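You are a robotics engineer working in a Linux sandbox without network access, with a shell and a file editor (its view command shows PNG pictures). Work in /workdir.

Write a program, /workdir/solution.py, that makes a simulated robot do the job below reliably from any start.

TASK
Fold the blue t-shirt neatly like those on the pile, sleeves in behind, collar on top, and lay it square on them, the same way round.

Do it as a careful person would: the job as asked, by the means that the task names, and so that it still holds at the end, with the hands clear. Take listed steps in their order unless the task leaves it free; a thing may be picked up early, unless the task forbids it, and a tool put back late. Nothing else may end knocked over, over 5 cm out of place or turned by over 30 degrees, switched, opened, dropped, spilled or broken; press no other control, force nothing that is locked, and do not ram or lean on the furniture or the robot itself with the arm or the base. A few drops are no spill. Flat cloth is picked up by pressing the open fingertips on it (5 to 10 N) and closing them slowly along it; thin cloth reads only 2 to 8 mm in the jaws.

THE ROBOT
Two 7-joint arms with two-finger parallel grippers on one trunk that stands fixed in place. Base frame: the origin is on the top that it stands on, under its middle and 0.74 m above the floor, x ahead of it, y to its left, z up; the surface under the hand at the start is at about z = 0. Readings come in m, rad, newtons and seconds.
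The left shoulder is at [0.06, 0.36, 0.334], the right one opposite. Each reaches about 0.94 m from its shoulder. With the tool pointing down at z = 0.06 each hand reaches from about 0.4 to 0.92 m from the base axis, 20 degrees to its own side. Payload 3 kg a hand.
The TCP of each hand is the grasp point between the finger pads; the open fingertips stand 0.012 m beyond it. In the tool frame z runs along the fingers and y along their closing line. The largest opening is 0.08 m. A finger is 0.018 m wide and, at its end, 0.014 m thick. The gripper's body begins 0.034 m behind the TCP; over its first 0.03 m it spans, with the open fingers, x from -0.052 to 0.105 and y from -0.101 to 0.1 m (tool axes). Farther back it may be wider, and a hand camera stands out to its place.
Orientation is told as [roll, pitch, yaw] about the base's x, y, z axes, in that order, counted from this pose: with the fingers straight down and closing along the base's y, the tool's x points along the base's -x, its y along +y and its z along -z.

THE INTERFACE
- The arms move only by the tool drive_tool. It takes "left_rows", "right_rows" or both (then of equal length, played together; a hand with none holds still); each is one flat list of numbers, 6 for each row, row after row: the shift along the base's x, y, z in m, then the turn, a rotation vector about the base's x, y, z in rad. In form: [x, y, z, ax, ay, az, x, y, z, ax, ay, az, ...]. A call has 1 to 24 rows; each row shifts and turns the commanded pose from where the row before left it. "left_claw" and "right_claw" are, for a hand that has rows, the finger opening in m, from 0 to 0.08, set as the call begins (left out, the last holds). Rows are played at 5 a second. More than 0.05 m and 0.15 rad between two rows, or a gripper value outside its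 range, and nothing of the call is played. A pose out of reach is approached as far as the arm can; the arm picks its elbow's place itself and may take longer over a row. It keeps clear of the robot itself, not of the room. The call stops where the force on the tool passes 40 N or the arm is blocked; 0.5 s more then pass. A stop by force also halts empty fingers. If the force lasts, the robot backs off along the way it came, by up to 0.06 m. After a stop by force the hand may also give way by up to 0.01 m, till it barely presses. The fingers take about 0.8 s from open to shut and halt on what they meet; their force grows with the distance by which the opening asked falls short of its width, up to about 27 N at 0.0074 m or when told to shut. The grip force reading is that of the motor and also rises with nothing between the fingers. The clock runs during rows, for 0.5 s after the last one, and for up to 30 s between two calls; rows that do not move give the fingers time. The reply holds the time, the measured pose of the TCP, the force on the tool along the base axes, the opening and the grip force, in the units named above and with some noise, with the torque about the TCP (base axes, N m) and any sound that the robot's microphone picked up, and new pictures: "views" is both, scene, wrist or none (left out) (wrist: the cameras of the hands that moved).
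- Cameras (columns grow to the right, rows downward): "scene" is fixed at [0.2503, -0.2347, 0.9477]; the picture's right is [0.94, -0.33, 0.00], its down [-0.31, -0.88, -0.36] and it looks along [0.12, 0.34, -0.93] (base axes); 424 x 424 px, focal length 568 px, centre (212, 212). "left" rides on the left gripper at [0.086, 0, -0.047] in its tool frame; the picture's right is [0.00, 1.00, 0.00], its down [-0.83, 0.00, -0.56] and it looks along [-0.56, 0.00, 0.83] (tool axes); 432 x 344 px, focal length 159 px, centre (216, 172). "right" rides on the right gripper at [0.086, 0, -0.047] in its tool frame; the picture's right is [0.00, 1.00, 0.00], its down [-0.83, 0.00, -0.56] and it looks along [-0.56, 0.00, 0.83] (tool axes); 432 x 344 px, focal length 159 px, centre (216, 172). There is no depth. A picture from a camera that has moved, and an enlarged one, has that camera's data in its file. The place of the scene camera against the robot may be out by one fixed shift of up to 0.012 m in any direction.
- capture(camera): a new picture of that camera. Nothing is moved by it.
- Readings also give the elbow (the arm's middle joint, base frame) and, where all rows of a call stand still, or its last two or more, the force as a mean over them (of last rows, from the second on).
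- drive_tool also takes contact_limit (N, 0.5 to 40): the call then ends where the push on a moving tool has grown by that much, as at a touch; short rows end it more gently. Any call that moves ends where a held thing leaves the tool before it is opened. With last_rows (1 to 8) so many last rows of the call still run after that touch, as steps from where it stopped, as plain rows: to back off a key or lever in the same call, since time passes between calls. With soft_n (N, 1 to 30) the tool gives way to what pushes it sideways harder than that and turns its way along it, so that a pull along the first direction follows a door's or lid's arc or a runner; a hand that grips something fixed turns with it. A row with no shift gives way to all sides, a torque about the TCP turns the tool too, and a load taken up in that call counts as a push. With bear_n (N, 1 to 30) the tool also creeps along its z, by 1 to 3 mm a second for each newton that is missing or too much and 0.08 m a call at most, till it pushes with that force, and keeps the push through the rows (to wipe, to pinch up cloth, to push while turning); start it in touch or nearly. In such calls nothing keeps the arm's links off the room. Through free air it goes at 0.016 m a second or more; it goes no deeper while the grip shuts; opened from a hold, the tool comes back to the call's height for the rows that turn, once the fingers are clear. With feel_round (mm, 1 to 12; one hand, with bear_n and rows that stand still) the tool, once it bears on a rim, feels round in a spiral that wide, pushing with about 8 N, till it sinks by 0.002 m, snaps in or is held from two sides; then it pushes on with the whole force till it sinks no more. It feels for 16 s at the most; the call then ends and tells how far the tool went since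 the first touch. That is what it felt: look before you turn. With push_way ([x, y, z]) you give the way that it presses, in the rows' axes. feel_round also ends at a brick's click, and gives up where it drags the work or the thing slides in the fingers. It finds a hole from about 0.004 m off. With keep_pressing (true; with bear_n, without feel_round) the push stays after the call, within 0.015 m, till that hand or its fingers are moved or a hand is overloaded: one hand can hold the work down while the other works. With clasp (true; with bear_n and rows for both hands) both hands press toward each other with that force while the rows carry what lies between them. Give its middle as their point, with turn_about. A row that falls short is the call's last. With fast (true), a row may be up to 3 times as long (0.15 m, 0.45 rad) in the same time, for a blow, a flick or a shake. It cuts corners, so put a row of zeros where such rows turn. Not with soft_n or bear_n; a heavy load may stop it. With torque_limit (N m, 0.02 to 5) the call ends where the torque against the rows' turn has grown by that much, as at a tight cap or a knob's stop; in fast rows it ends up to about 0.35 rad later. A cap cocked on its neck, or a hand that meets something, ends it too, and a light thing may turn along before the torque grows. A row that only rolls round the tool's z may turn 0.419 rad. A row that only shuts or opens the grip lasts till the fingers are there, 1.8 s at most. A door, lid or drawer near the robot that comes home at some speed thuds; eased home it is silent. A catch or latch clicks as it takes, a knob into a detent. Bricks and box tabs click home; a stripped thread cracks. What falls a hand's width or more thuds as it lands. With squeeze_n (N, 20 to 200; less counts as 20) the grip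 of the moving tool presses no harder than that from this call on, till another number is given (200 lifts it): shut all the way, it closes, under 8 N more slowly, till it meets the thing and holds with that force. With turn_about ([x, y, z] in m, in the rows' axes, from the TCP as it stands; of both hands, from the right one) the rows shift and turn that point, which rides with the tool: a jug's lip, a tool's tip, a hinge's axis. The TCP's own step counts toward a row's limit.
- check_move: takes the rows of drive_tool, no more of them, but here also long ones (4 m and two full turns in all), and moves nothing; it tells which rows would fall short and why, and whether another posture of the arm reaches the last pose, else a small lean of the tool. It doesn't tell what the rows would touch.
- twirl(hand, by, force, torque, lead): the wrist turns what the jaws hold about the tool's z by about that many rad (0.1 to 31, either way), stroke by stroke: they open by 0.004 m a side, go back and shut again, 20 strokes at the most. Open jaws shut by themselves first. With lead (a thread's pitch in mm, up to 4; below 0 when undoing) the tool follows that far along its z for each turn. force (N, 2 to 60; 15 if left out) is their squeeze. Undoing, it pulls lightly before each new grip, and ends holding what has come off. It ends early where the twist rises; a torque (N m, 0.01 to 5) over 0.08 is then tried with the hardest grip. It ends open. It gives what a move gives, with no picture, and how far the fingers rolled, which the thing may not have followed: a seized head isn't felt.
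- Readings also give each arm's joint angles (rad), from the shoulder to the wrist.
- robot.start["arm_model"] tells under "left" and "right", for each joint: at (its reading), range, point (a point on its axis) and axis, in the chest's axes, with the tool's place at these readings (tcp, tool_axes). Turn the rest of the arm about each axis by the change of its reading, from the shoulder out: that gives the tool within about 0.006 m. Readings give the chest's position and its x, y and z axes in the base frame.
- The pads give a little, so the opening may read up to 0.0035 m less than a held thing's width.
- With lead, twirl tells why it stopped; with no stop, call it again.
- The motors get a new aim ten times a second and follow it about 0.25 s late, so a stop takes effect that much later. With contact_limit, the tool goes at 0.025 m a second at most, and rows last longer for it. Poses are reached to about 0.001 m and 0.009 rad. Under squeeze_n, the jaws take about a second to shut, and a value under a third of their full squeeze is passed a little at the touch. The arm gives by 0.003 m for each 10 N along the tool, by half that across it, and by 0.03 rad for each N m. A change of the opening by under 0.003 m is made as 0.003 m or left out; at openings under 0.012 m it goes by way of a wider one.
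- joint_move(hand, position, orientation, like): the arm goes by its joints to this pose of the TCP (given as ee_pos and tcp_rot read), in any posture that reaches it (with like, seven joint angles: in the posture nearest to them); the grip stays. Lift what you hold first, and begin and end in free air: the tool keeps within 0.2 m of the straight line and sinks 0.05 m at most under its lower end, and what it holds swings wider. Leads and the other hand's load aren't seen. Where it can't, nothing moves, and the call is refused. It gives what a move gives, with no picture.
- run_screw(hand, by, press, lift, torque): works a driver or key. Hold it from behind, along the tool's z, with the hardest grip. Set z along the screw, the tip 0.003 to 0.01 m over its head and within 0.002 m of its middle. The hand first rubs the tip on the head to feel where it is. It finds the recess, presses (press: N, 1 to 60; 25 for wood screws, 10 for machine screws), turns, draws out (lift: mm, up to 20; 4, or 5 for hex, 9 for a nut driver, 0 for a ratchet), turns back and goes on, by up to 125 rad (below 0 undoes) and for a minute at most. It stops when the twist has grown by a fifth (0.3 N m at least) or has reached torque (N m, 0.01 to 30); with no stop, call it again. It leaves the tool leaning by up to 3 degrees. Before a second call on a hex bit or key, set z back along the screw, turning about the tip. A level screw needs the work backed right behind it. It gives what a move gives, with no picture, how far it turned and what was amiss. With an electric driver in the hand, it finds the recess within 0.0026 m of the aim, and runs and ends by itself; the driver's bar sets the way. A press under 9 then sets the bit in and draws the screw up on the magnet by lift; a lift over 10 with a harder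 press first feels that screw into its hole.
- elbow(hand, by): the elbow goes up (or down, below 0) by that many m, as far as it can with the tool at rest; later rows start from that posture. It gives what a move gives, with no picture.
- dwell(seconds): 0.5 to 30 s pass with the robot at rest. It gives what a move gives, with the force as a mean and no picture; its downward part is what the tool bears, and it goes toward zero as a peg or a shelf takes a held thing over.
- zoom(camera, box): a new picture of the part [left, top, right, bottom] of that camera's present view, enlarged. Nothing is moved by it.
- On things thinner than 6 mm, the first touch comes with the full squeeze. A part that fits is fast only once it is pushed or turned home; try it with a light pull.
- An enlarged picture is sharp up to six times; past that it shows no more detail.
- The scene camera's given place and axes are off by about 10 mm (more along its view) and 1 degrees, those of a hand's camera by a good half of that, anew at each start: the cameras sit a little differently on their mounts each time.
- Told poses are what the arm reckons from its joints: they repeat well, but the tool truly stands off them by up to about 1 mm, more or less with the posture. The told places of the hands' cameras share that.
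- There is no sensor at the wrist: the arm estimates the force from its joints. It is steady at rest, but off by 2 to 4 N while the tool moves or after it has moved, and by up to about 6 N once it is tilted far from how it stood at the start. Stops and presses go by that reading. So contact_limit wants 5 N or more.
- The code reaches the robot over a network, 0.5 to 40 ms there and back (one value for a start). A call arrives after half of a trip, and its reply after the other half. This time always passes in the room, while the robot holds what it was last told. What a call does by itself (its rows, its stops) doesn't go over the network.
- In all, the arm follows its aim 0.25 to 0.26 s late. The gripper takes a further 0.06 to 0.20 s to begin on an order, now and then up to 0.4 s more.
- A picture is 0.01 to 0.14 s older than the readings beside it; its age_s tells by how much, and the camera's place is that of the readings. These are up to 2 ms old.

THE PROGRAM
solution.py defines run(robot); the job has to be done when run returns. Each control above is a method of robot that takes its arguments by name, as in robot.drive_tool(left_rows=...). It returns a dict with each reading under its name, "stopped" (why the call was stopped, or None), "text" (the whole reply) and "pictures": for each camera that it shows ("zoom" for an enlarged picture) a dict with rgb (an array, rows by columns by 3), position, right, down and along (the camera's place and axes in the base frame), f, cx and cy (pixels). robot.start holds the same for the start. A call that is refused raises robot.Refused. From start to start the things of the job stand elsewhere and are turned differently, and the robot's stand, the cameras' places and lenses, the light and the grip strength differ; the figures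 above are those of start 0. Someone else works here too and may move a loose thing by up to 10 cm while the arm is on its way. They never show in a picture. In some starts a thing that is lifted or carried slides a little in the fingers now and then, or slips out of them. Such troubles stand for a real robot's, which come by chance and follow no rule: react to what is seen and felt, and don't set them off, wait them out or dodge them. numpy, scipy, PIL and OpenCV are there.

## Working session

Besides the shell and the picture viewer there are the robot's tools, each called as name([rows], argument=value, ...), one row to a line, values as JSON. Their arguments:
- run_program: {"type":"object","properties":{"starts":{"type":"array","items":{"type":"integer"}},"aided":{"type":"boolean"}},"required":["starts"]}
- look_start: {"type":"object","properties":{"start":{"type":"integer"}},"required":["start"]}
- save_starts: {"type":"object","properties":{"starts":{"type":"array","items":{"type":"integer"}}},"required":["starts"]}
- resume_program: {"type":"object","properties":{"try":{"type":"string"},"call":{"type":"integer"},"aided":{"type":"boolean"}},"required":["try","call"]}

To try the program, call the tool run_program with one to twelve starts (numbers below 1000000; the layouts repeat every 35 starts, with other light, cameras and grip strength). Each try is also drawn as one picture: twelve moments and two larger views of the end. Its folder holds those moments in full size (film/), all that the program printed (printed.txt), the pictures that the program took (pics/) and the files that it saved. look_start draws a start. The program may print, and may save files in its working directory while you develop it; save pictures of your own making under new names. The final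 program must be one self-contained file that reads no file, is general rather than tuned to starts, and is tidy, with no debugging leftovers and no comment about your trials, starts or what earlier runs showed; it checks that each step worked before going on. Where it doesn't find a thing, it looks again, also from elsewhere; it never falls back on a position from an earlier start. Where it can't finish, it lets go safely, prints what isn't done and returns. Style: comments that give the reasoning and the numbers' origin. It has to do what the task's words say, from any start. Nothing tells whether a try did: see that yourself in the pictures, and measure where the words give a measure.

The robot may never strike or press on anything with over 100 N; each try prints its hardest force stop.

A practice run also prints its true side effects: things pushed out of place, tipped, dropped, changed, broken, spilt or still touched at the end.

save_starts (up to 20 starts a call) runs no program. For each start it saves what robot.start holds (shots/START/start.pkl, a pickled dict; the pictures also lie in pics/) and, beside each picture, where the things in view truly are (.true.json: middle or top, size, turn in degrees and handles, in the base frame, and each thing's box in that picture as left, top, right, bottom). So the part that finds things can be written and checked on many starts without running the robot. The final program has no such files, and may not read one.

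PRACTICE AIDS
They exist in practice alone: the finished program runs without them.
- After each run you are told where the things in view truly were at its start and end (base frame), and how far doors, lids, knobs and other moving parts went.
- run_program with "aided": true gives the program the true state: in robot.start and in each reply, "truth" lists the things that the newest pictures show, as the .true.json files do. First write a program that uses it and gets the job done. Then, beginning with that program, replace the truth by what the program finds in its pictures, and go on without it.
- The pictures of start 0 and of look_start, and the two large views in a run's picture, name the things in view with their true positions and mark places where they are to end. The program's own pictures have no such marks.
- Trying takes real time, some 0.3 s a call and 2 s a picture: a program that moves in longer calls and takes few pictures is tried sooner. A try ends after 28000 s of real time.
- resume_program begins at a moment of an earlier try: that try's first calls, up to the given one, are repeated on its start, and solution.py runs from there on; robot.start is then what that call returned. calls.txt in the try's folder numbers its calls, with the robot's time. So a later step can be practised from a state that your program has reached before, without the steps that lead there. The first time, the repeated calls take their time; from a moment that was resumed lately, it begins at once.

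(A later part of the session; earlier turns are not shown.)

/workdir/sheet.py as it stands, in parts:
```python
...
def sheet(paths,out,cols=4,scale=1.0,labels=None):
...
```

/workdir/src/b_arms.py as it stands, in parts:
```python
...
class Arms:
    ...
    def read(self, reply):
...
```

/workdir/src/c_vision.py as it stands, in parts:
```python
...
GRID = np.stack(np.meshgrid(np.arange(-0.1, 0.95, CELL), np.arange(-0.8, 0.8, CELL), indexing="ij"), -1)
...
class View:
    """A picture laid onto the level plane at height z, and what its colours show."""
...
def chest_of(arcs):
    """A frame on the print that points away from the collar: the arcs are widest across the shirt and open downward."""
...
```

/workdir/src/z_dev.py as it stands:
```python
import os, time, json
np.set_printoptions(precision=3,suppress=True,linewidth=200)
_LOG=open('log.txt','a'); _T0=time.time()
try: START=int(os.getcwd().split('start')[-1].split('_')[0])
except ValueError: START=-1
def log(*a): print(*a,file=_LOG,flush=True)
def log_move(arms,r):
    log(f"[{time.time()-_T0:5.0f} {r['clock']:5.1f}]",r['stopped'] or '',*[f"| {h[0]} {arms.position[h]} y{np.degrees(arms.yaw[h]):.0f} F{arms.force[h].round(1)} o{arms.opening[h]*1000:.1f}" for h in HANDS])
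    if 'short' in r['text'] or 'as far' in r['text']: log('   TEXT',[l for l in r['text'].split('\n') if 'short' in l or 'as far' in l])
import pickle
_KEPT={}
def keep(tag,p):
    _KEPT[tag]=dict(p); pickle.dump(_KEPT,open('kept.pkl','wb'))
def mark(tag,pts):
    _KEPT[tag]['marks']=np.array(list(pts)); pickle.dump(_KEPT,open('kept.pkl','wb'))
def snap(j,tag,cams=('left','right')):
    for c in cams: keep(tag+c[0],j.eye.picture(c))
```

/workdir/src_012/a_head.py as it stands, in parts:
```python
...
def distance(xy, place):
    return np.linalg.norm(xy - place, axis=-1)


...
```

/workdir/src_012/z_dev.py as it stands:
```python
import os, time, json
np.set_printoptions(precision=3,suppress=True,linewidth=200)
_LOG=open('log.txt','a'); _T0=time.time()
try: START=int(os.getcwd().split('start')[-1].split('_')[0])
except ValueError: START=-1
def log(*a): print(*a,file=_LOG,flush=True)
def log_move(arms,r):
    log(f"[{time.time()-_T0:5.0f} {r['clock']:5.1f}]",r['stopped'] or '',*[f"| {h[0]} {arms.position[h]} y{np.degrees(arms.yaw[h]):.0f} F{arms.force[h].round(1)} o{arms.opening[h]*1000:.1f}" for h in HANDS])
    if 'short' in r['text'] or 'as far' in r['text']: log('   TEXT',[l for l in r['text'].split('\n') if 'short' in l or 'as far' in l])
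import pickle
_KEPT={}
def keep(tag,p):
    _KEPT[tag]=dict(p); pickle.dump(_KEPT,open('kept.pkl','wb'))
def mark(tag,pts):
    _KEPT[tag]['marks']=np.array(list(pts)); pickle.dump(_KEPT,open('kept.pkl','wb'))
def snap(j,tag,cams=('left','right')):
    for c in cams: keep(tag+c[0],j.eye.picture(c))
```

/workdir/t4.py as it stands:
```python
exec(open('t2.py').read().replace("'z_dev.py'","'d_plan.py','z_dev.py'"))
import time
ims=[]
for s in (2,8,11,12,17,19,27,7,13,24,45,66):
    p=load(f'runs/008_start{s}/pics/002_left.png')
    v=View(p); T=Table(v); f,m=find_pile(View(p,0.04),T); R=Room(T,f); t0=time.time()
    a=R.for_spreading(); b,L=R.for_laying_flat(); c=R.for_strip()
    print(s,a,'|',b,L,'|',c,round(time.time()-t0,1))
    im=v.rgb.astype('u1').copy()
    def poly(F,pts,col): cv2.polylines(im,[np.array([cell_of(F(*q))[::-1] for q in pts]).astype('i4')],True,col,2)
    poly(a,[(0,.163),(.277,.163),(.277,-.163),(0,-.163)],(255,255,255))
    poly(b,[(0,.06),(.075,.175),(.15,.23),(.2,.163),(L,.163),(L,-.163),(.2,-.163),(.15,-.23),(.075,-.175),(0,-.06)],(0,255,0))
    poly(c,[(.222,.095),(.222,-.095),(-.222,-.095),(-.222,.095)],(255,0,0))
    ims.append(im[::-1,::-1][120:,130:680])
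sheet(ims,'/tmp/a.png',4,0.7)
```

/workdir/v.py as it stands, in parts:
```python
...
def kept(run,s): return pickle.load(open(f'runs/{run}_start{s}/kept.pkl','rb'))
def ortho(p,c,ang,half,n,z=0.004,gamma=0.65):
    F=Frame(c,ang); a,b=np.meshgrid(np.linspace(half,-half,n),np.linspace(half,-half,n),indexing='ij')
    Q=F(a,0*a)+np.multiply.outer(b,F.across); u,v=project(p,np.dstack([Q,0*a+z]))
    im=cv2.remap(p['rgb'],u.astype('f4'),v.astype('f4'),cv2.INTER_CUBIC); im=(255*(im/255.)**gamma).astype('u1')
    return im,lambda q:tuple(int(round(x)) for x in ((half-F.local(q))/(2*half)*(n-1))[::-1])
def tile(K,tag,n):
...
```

```bash
cd /workdir; python3 v.py 013 flat,flat2,strip,end 132,124,117,110,109,135,138,112,133 250 8; for s in 132 124 117 110 109 135 138; do echo $s $(grep -A7 "^strip" runs/013_start$s/log.txt | grep "^\[" | sed -n '2,5p' | sed 's/.*| l.*F\[\(.*\)\] o\([0-9.]*\) | r.*F\[\(.*\)\] o\([0-9.]*\)/\2,\4/'); done; grep "TEXT\|^last" runs/013_start*/log.txt | sed 's/runs.013_start//; s/.log.txt//; s/out of reach, approached as far as the arm can//' | cut -c1-150
```

```text
132 60.2,59.7 6.5,5.1 6.5,5.1 6.5,5.1
124 60.1,59.8 7.1,7.1 7.1,6.9 7.1,6.9
117 52.5,52.9 4.4,7.8 4.4,7.0 4.4,7.0
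110 67.9,67.9 6.8,5.9 6.5,5.6 6.5,5.6
109 60.0,59.8 8.1,6.8 7.7,6.5 7.7,6.5
135 60.0,59.7 6.1,6.4 5.8,6.4 5.8,6.4
138 60.0,59.7 7.0,5.2 7.0,5.2 7.0,5.2
109:last (np.float64(0.059999999999999984), np.float64(0.128), 0.0)
109:   TEXT ['right hand : row 1 (row 1: the arm is stretched; short by 0.011 m and 0.017 rad)']
110:last (0.086, 0.078, 0.55)
112:   TEXT ["right hand : row 6 (row 6: the arm would meet the robot's body; short by 0.017 m and 0.052 rad)"]
117:last (0.093, 0.078, 0.4)
124:last (0.09, 0.078, 0.4)
132:   TEXT ['right hand : row 1 (row 1: joint 1, 4 at its end (1 is at the shoulder); short by 0.011 m and 0.035 rad)']
132:   TEXT ['left hand : row 3 (row 3: the arm would meet the other arm; short by 0.024 m and 0.07 rad)']
132:   TEXT ['left hand : row 1 (row 1: the arm would meet the other arm; short by 0.022 m and 0.07 rad)']
132:   TEXT ['left hand : row 2 (row 2: the arm would meet the other arm; short by 0.047 m and 0.157 rad)']
132:   TEXT ['left hand : row 6 (row 6: the arm would meet the other arm; short by 0.032 m and 0.0 rad)']
132:   TEXT ['left hand : row 1 (row 1: the arm would meet the other arm; short by 0.005 m and 0.0 rad)']
132:last (0.09, 0.078, 0.4)
133:   TEXT ["left hand : row 1 (row 1: the arm would meet the robot's body; short by 0.017 m and 0.105 rad)"]
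133:   TEXT ["left hand : row 1 (row 1: the arm would meet the robot's body; short by 0.016 m and 0.035 rad)"]
135:last (0.09, 0.078, 0.4)
138:last (0.09, 0.078, 0.4)
```

View /tmp/a.png

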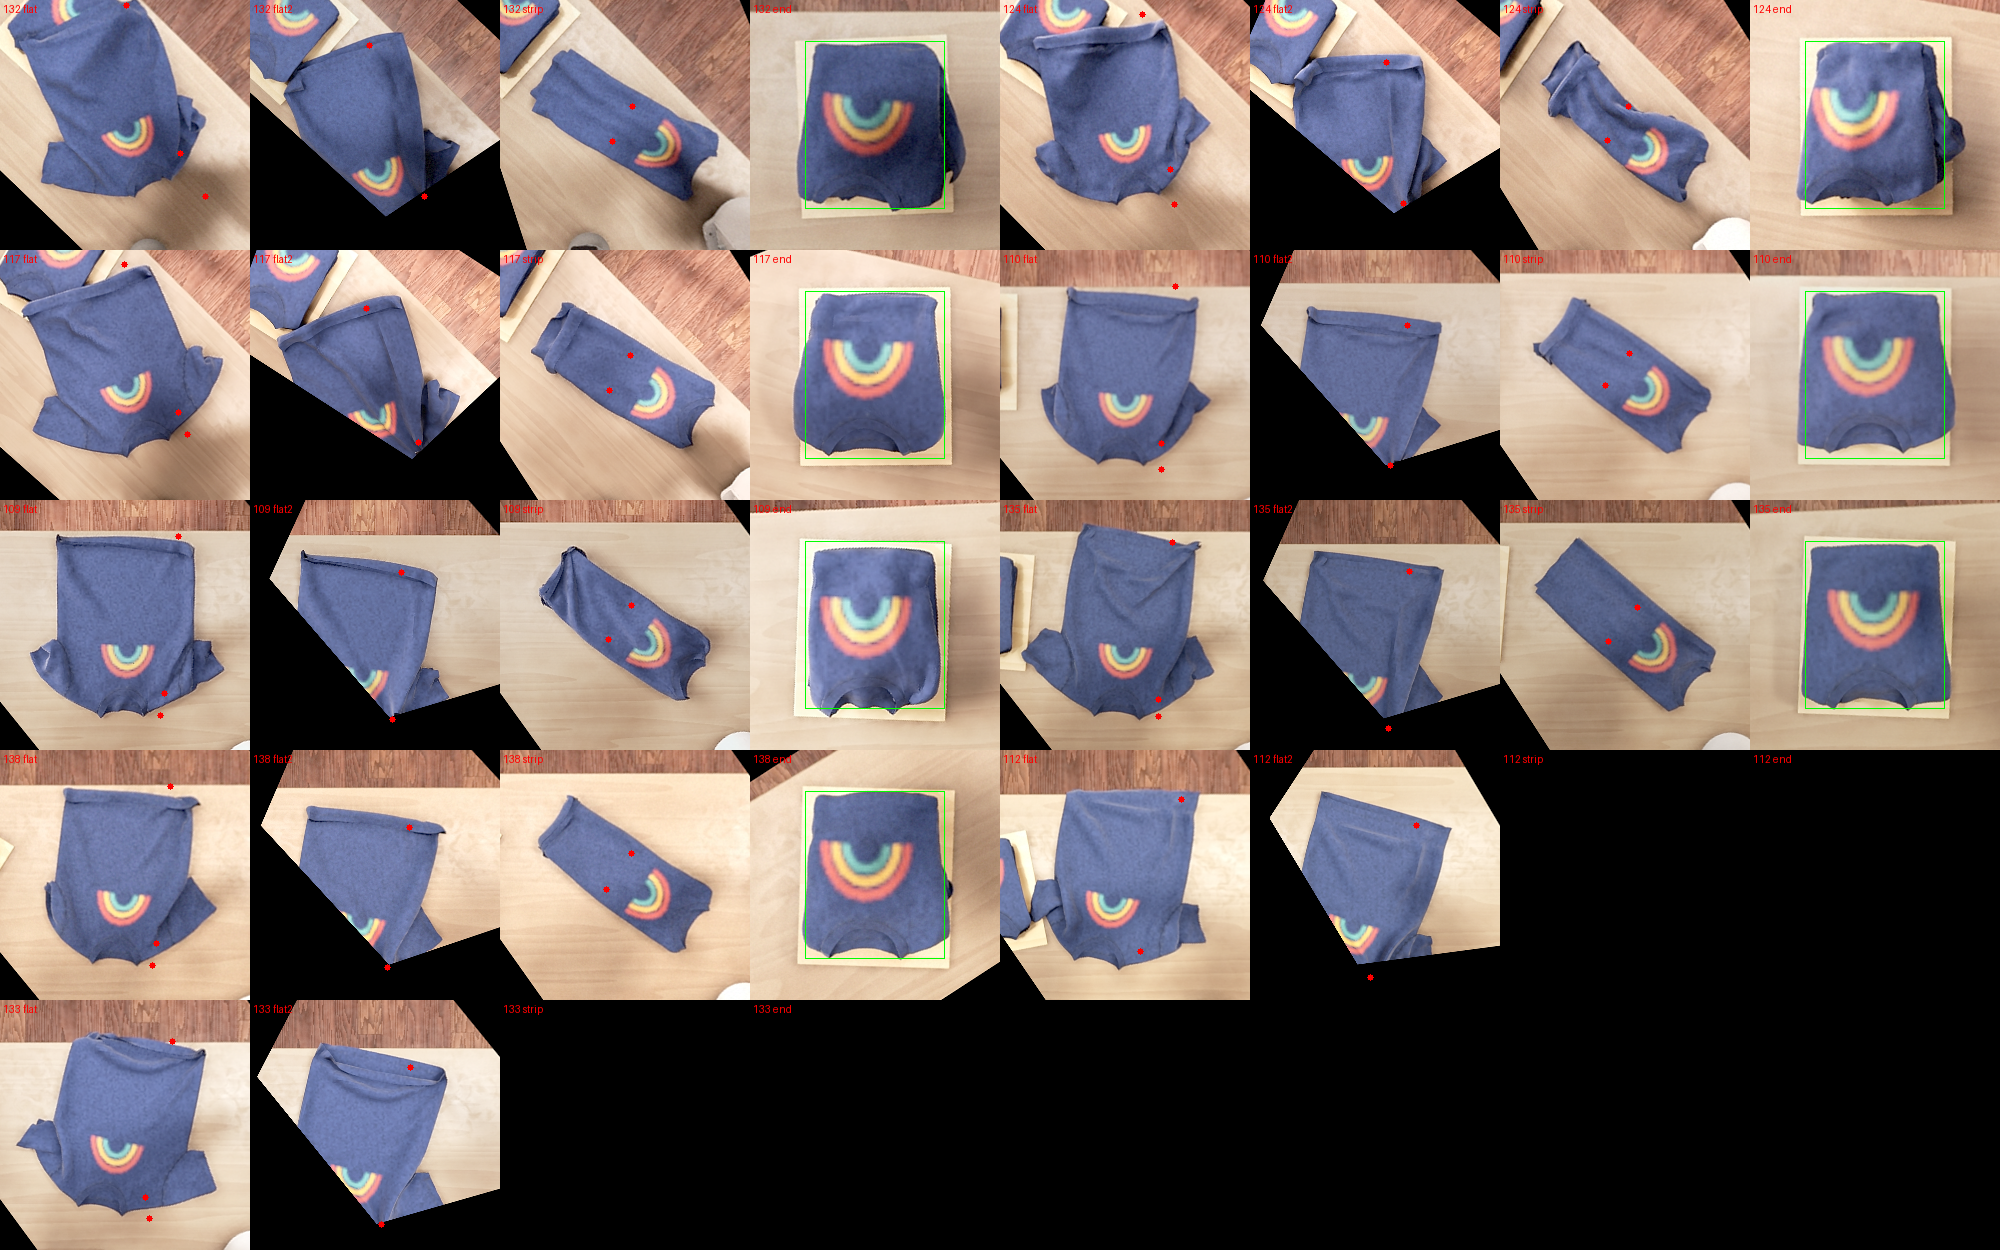

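```bash
cd /workdir; tail -7 runs/013_start112/log.txt | cut -c1-150; tail -7 runs/013_start133/log.txt | cut -c1-150; cat > t11.py <<'E'
exec(open('v.py').read().split("if __name__")[0])
ims=[];lab=[]
for a in sys.argv[1:]:
    run,s=a.split(':'); K=kept(run,s); p=K['flat']; w=View(p); m=w.cloth&(distance(GRID,K['pile'][0])>.16); c=chest_of(w.arcs&m)
    im,px=ortho(p,c(-.03),c.angle,.2,390,gamma=.55)
    cv2.circle(im,px(p['marks'][0]),3,(255,0,0),-1); ims.append(im[70:340]); lab.append(s)
sheet(ims,'/tmp/a.png',4,1,lab)
E
python3 t11.py 013:132 013:124 013:117 013:110 013:109 013:135 013:138 013:112 013:133 012:75 012:103 012:85
```

```text
   TEXT ["right hand out of reach, approached as far as the arm can: row 6 (row 6: the arm would meet the robot's body; short by 0.017 m and 0.052 rad
[  882  69.2]  | l [ 0.378 -0.174  0.383] y-59 F[-0.1  0.4  0.2] o79.7 | r [ 0.127 -0.199  0.042] y-13 F[1.2 0.6 1.5] o3.8
hem (0.497, -0.309) at -18 deg chest (0.343, -0.134) at -10 deg top -0.103 span 0.369 strip (0.440, -0.260) at 75 deg
[  913  72.4]  | l [ 0.48  -0.302  0.07 ] y-197 F[-1.9  0.  -0.5] o30.2 | r [ 0.127 -0.198  0.042] y-13 F[1.2 0.3 1. ] o3.8
[  929  73.9]  | l [ 0.481 -0.304  0.019] y-197 F[-0.3  0.8  4.2] o30.2 | r [ 0.127 -0.198  0.042] y-13 F[1.1 0.4 0.9] o3.8
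[  940  75.0]  | l [ 0.481 -0.304  0.017] y-197 F[0.4 1.4 3.7] o0.0 | r [ 0.127 -0.198  0.042] y-13 F[1.1 0.3 0.9] o3.8
TROUBLE a pinch caught no cloth
[  857  69.5]  | l [0.451 0.298 0.4  ] y-58 F[-1.9  0.7 -1.7] o79.8 | r [ 0.156 -0.118  0.044] y-7 F[ 3.8 -1.9 -0.1] o4.1
[  877  72.0]  | l [ 0.449 -0.116  0.373] y-51 F[-1.3 -0.5 -1.1] o79.8 | r [ 0.156 -0.118  0.044] y-7 F[ 1.9 -1.7  0. ] o4.1
hem (0.538, -0.191) at -18 deg chest (0.299, -0.038) at -12 deg top -0.101 span 0.371 strip (0.350, -0.050) at 65 deg
[  904  75.3]  | l [ 0.52  -0.185  0.069] y-190 F[-0.6  0.3  0.4] o29.7 | r [ 0.156 -0.118  0.044] y-7 F[ 2.  -1.4  0. ] o4.1
[  918  76.9]  | l [ 0.522 -0.185  0.015] y-190 F[-0.9 -1.4  2.2] o29.7 | r [ 0.156 -0.118  0.044] y-7 F[ 1.9 -1.3 -0.1] o4.1
[  956  82.4]  | l [ 0.522 -0.185  0.015] y-190 F[-0.9 -1.3  2. ] o0.0 | r [ 0.156 -0.118  0.044] y-7 F[ 1.9 -1.4 -0.3] o4.1
TROUBLE a pinch caught no cloth
```

View /tmp/a.png

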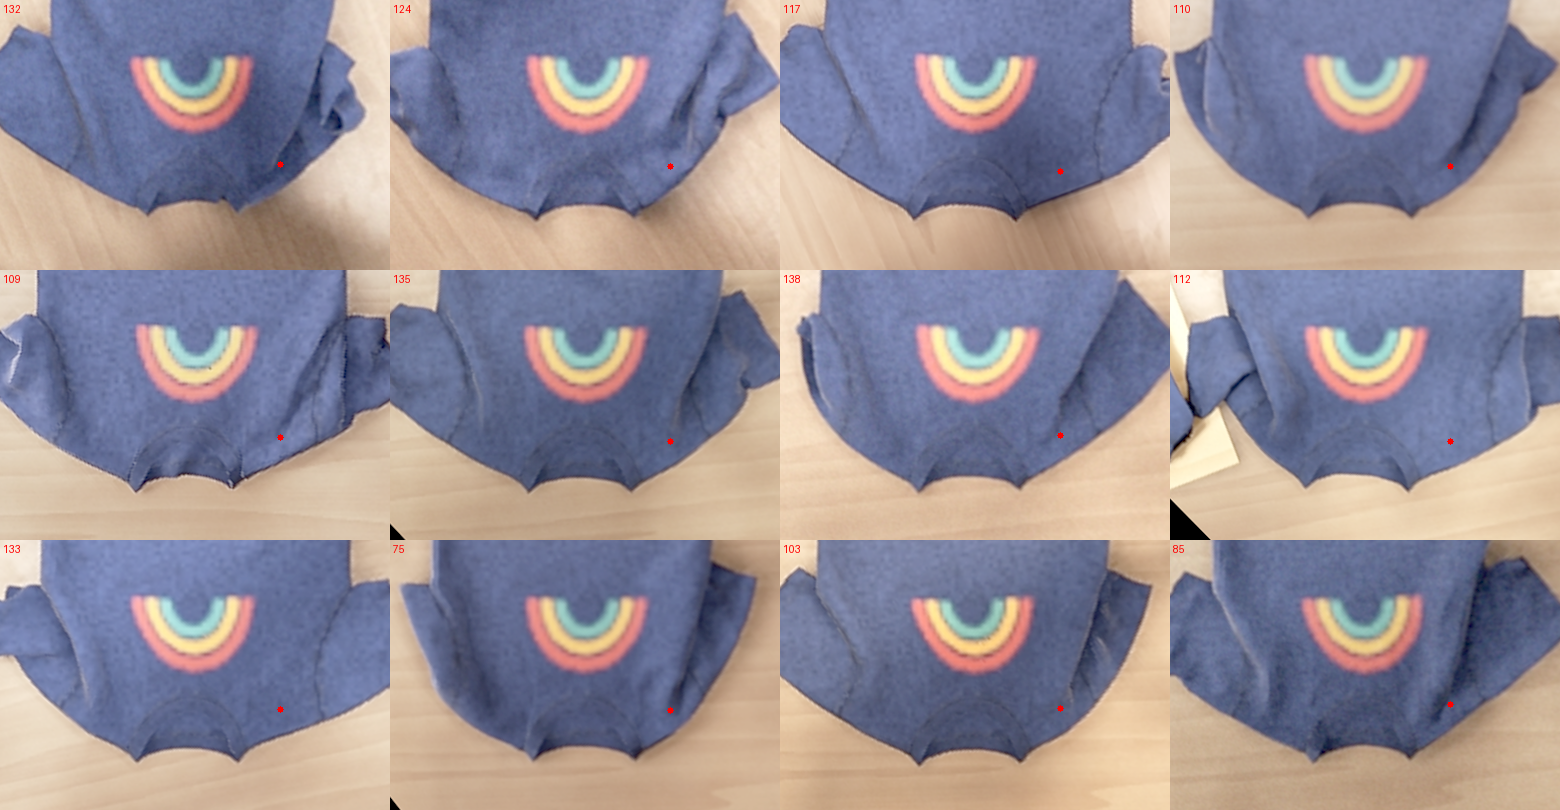

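```bash
cd /workdir; cat > t12.py <<'E'
exec(open('v.py').read().split("if __name__")[0])
ims=[];lab=[]
for a in sys.argv[2:]:
    run,s,t=a.split(':'); im=tile(kept(run,s),t,int(sys.argv[1])); ims.append(np.pad(im,((0,int(sys.argv[1])-im.shape[0]),(0,0),(0,0)))[:int(sys.argv[1])]); lab.append(s+' '+t)
sheet(ims,'/tmp/a.png',4,1,lab)
E
python3 t12.py 380 013:133:troublel 013:112:troublel 013:132:strip 013:124:strip 013:124:3hangl 013:124:3hangr 013:124:3laidl 013:132:3laidl; grep -h "^strip" runs/013_start*/log.txt | cut -c1-190; grep -A22 "^hem.*chest" runs/013_start132/log.txt | cut -c1-140 | head -20
```

```text
strip (0.378, -0.085) at 56 deg [0.428 0.174] print [-0.088  0.009] slope 0.006 edges [-0.085  0.084] [-0.079  0.085] [-0.081  0.086] [-0.078  0.079] [-0.083  0.066]
strip (0.384, -0.096) at 54 deg [0.419 0.183] print [-0.085  0.005] slope -0.002 edges [-0.087  0.09 ] [-0.09  0.09] [-0.09  0.09] [-0.087  0.087] [-0.082  0.082]
strip (0.341, -0.040) at 60 deg [0.432 0.177] print [-0.097  0.007] slope -0.009 edges [-0.086  0.084] [-0.083  0.085] [-0.085  0.087] [-0.087  0.078] [-0.085  0.077]
strip (0.350, -0.108) at 54 deg [0.435 0.178] print [-0.094  0.023] slope 0.071 edges [-0.088  0.081] [-0.078  0.081] [-0.043  0.078] [-0.058  0.071] [-0.081  0.088]
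strip (0.304, -0.081) at 60 deg [0.451 0.18 ] print [-0.111  0.006] slope 0.01 edges [-0.088  0.089] [-0.081  0.086] [-0.081  0.087] [-0.081  0.089] [-0.089  0.079]
strip (0.379, -0.115) at 51 deg [0.442 0.181] print [-0.102  0.   ] slope -0.014 edges [-0.088  0.09 ] [-0.085  0.087] [-0.085  0.085] [-0.087  0.083] [-0.089  0.076]
strip (0.381, -0.078) at 56 deg [0.424 0.175] print [-0.09  0.01] slope -0.023 edges [-0.086  0.086] [-0.08   0.085] [-0.084  0.083] [-0.085  0.075] [-0.083  0.065]
hem (0.517, -0.003) at 8 deg chest (0.278, 0.035) at 23 deg top -0.096 span 0.375 strip (0.290, -0.080) at 60 deg
[  933  75.9]  | l [ 0.499 -0.005  0.07 ] y-160 F[ 0.9 -1.2 -0.4] o30.5 | r [ 0.148 -0.134  0.043] y23 F[-0.5  1.5  1.4] o3.8
[  947  77.4]  | l [ 0.499 -0.006  0.015] y-160 F[0.2 2.6 3.2] o30.5 | r [ 0.148 -0.133  0.043] y23 F[-0.4  1.5  1.4] o3.8
[  996  82.9]  | l [ 0.499 -0.005  0.015] y-160 F[-0.2  2.1  3.5] o3.0 | r [ 0.148 -0.133  0.043] y23 F[-0.5  1.5  1.5] o3.8
[ 1010  84.3]  | l [0.504 0.005 0.047] y-160 F[ 0.5  0.5 -2.9] o3.0 | r [ 0.15  -0.127  0.059] y23 F[-3.   1.2  1.7] o3.8
   TEXT ['right hand out of reach, approached as far as the arm can: row 1 (row 1: joint 1, 4 at its end (1 is at the shoulder); short by 0.
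[ 1031  86.6]  | l [0.517 0.035 0.15 ] y-160 F[-0.3  0.4 -1.1] o3.0 | r [ 0.161 -0.096  0.15 ] y23 F[-1.5  1.5  2. ] o3.8
[ 1051  88.8]  | l [0.464 0.049 0.38 ] y-120 F[ 1.3 -1.4 -2. ] o3.0 | r [ 0.262 -0.27   0.38 ] y60 F[0.  1.6 0.8] o3.8
[ 1114  95.9]  | l [0.467 0.051 0.057] y-120 F[-0.6  1.1 -1.7] o3.0 | r [ 0.278 -0.277  0.036] y60 F[0.1 2.8 1.8] o3.8
[ 1127  97.0]  | l [0.467 0.051 0.057] y-120 F[-0.7  1.4 -1.1] o24.8 | r [ 0.278 -0.277  0.036] y60 F[-0.1  3.   1.7] o24.6
[ 1134  98.5]  | l [0.48  0.043 0.221] y-120 F[ 0.9  1.1 -1. ] o24.8 | r [ 0.29  -0.285  0.22 ] y60 F[-1.6  1.1  1.4] o24.6
[ 1136 100.3]  | l [ 0.371 -0.08   0.374] y-80 F[ 2.6  1.4 -2.4] o79.9 | r [ 0.388 -0.409  0.34 ] y37 F[0.3 3.3 1.8] o79.7
   TEXT ['left hand out of reach, approached as far as the arm can: row 3 (row 3: the arm would meet the other arm; short by 0.024 m and 0.0
[ 1137 101.4]  | l [ 0.371 -0.081  0.375] y-81 F[ 1.5  2.5 -2.2] o79.9 | r [ 0.387 -0.408  0.34 ] y36 F[-1.2  2.1  2.4] o79.7
   TEXT ['left hand out of reach, approached as far as the arm can: row 1 (row 1: the arm would meet the other arm; short by 0.022 m and 0.0
[ 1139 102.5]  | l [ 0.343 -0.112  0.416] y-71 F[0.8 1.8 0.2] o79.9 | r [ 0.421 -0.451  0.38 ] y29 F[-2.   3.5  0.4] o79.7
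   TEXT ['left hand out of reach, approached as far as the arm can: row 2 (row 2: the arm would meet the other arm; short by 0.047 m and 0.1
strip (0.304, -0.081) at 60 deg [0.451 0.18 ] print [-0.111  0.006] slope 0.01 edges [-0.088  0.089] [-0.081  0.086] [-0.081  0.087] [-0.081
[ 1144 105.8]  | l [ 0.26  -0.055  0.07 ] y-30 F[ 0.2 -0.5 -1.6] o59.9 | r [ 0.343 -0.101  0.07 ] y150 F[-0.2  0.9  1.6] o59.7
[ 1157 107.4]  | l [ 0.261 -0.055  0.018] y-29 F[-0.1  1.9  5. ] o60.2 | r [ 0.343 -0.101  0.019] y150 F[-2.9  3.1  8.1] o59.7
```

View /tmp/a.png

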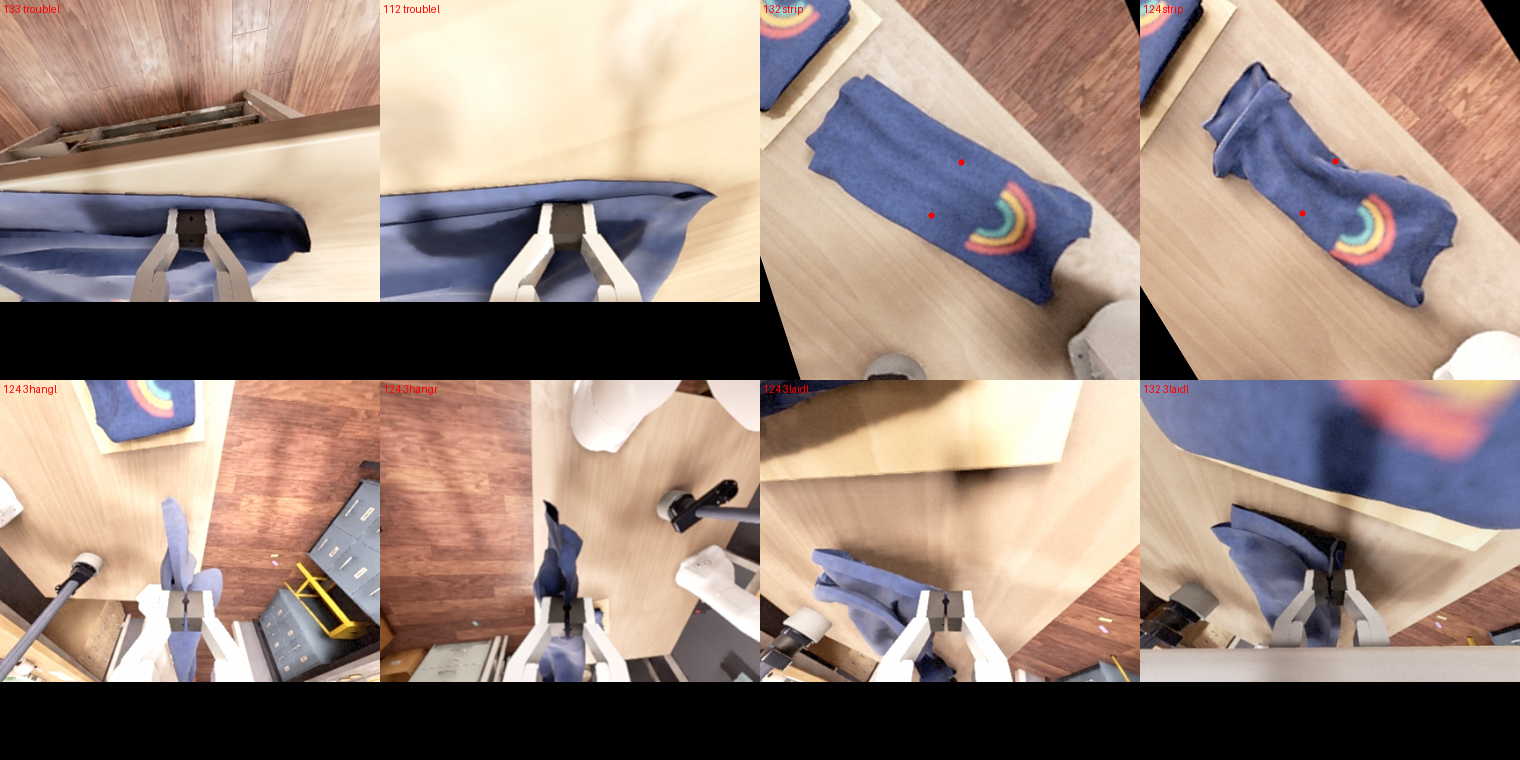

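```bash
cd /workdir; python3 v.py 013 4hangl,4hangr,4laidr,side 132,138,110,135 380 4
```

```text
(no output)
```

View /tmp/a.png

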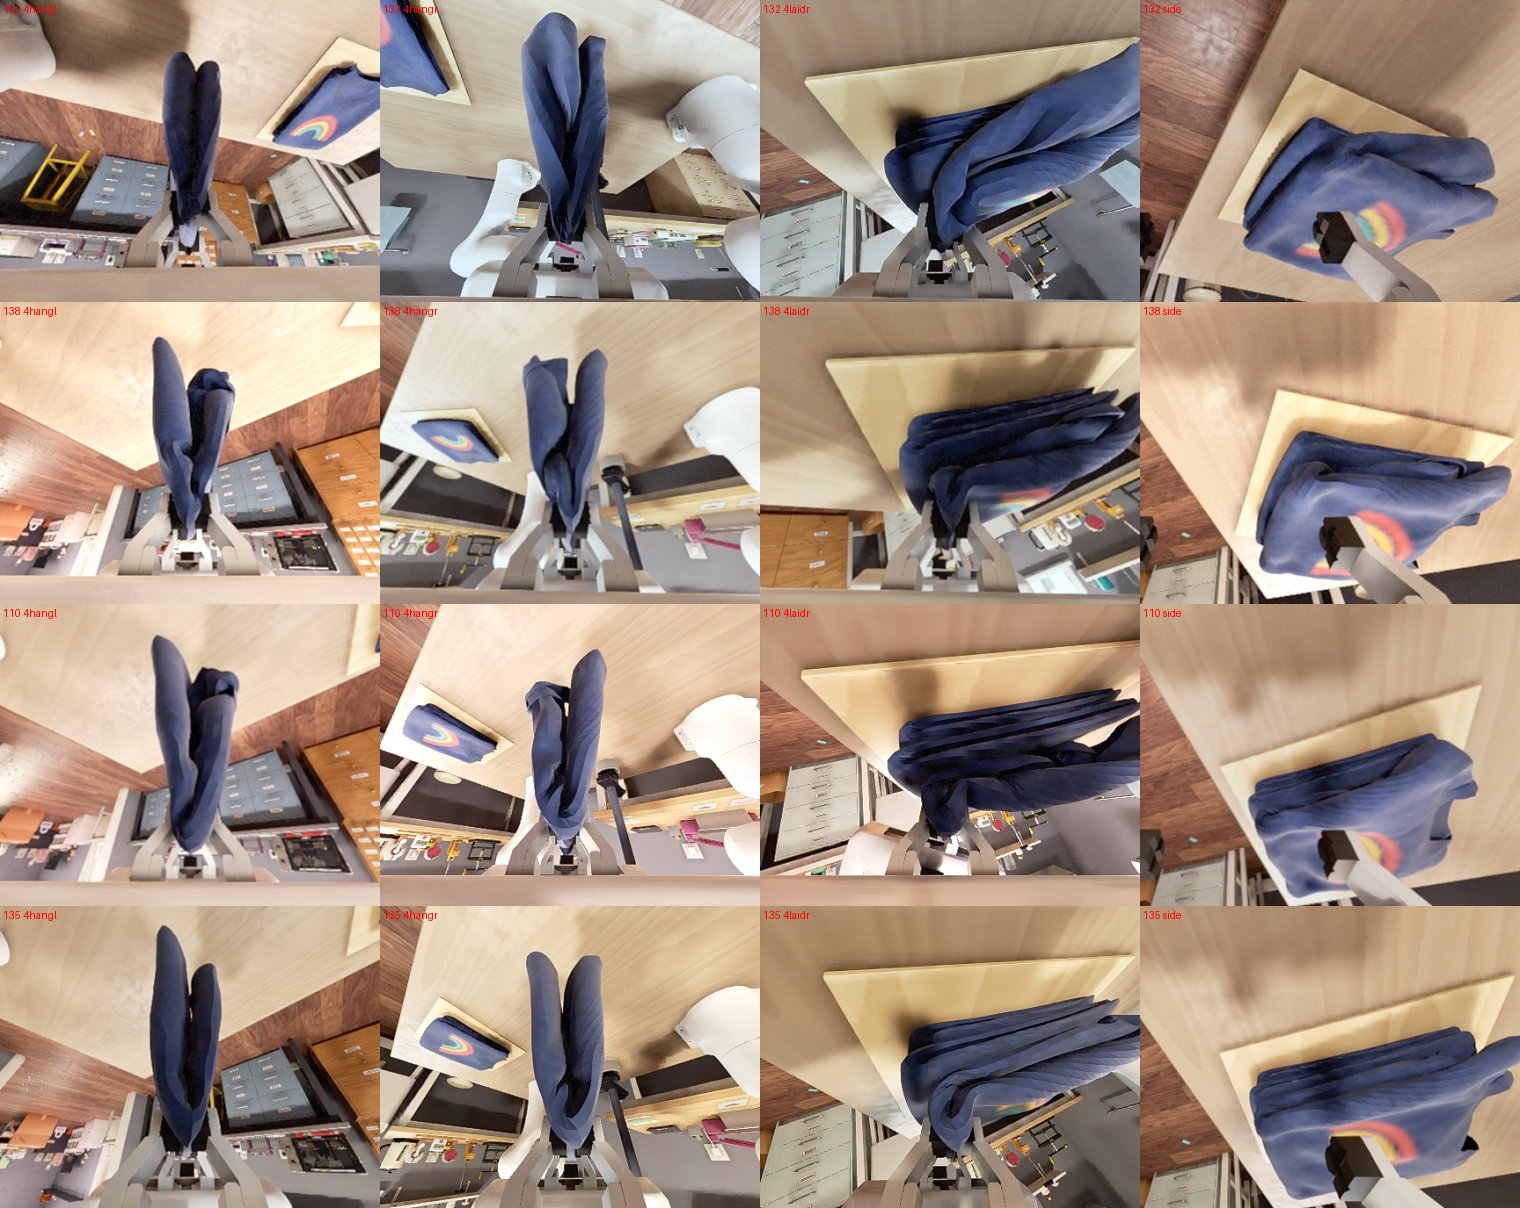

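```bash
cd /workdir; wc -l src/*.py; cat build.sh
```

```text
   82 src/a_head.py
  142 src/b_arms.py
   59 src/base.py
  225 src/c_vision.py
  100 src/d_plan.py
  248 src/e_job.py
   30 src/exp1.py
   43 src/exp2.py
   68 src/exp3.py
   18 src/exp4.py
   29 src/x5.py
   19 src/x6.py
   26 src/x7.py
   17 src/z_dev.py
 1106 total
#!/bin/bash
# usage: build.sh dev-tail.py
cd /workdir/src; cat a_head.py b_arms.py c_vision.py d_plan.py e_job.py z_dev.py $1 > ../solution.py; cd /tmp; python3 -c "exec(open('/workdir/solution.py').read())"
```

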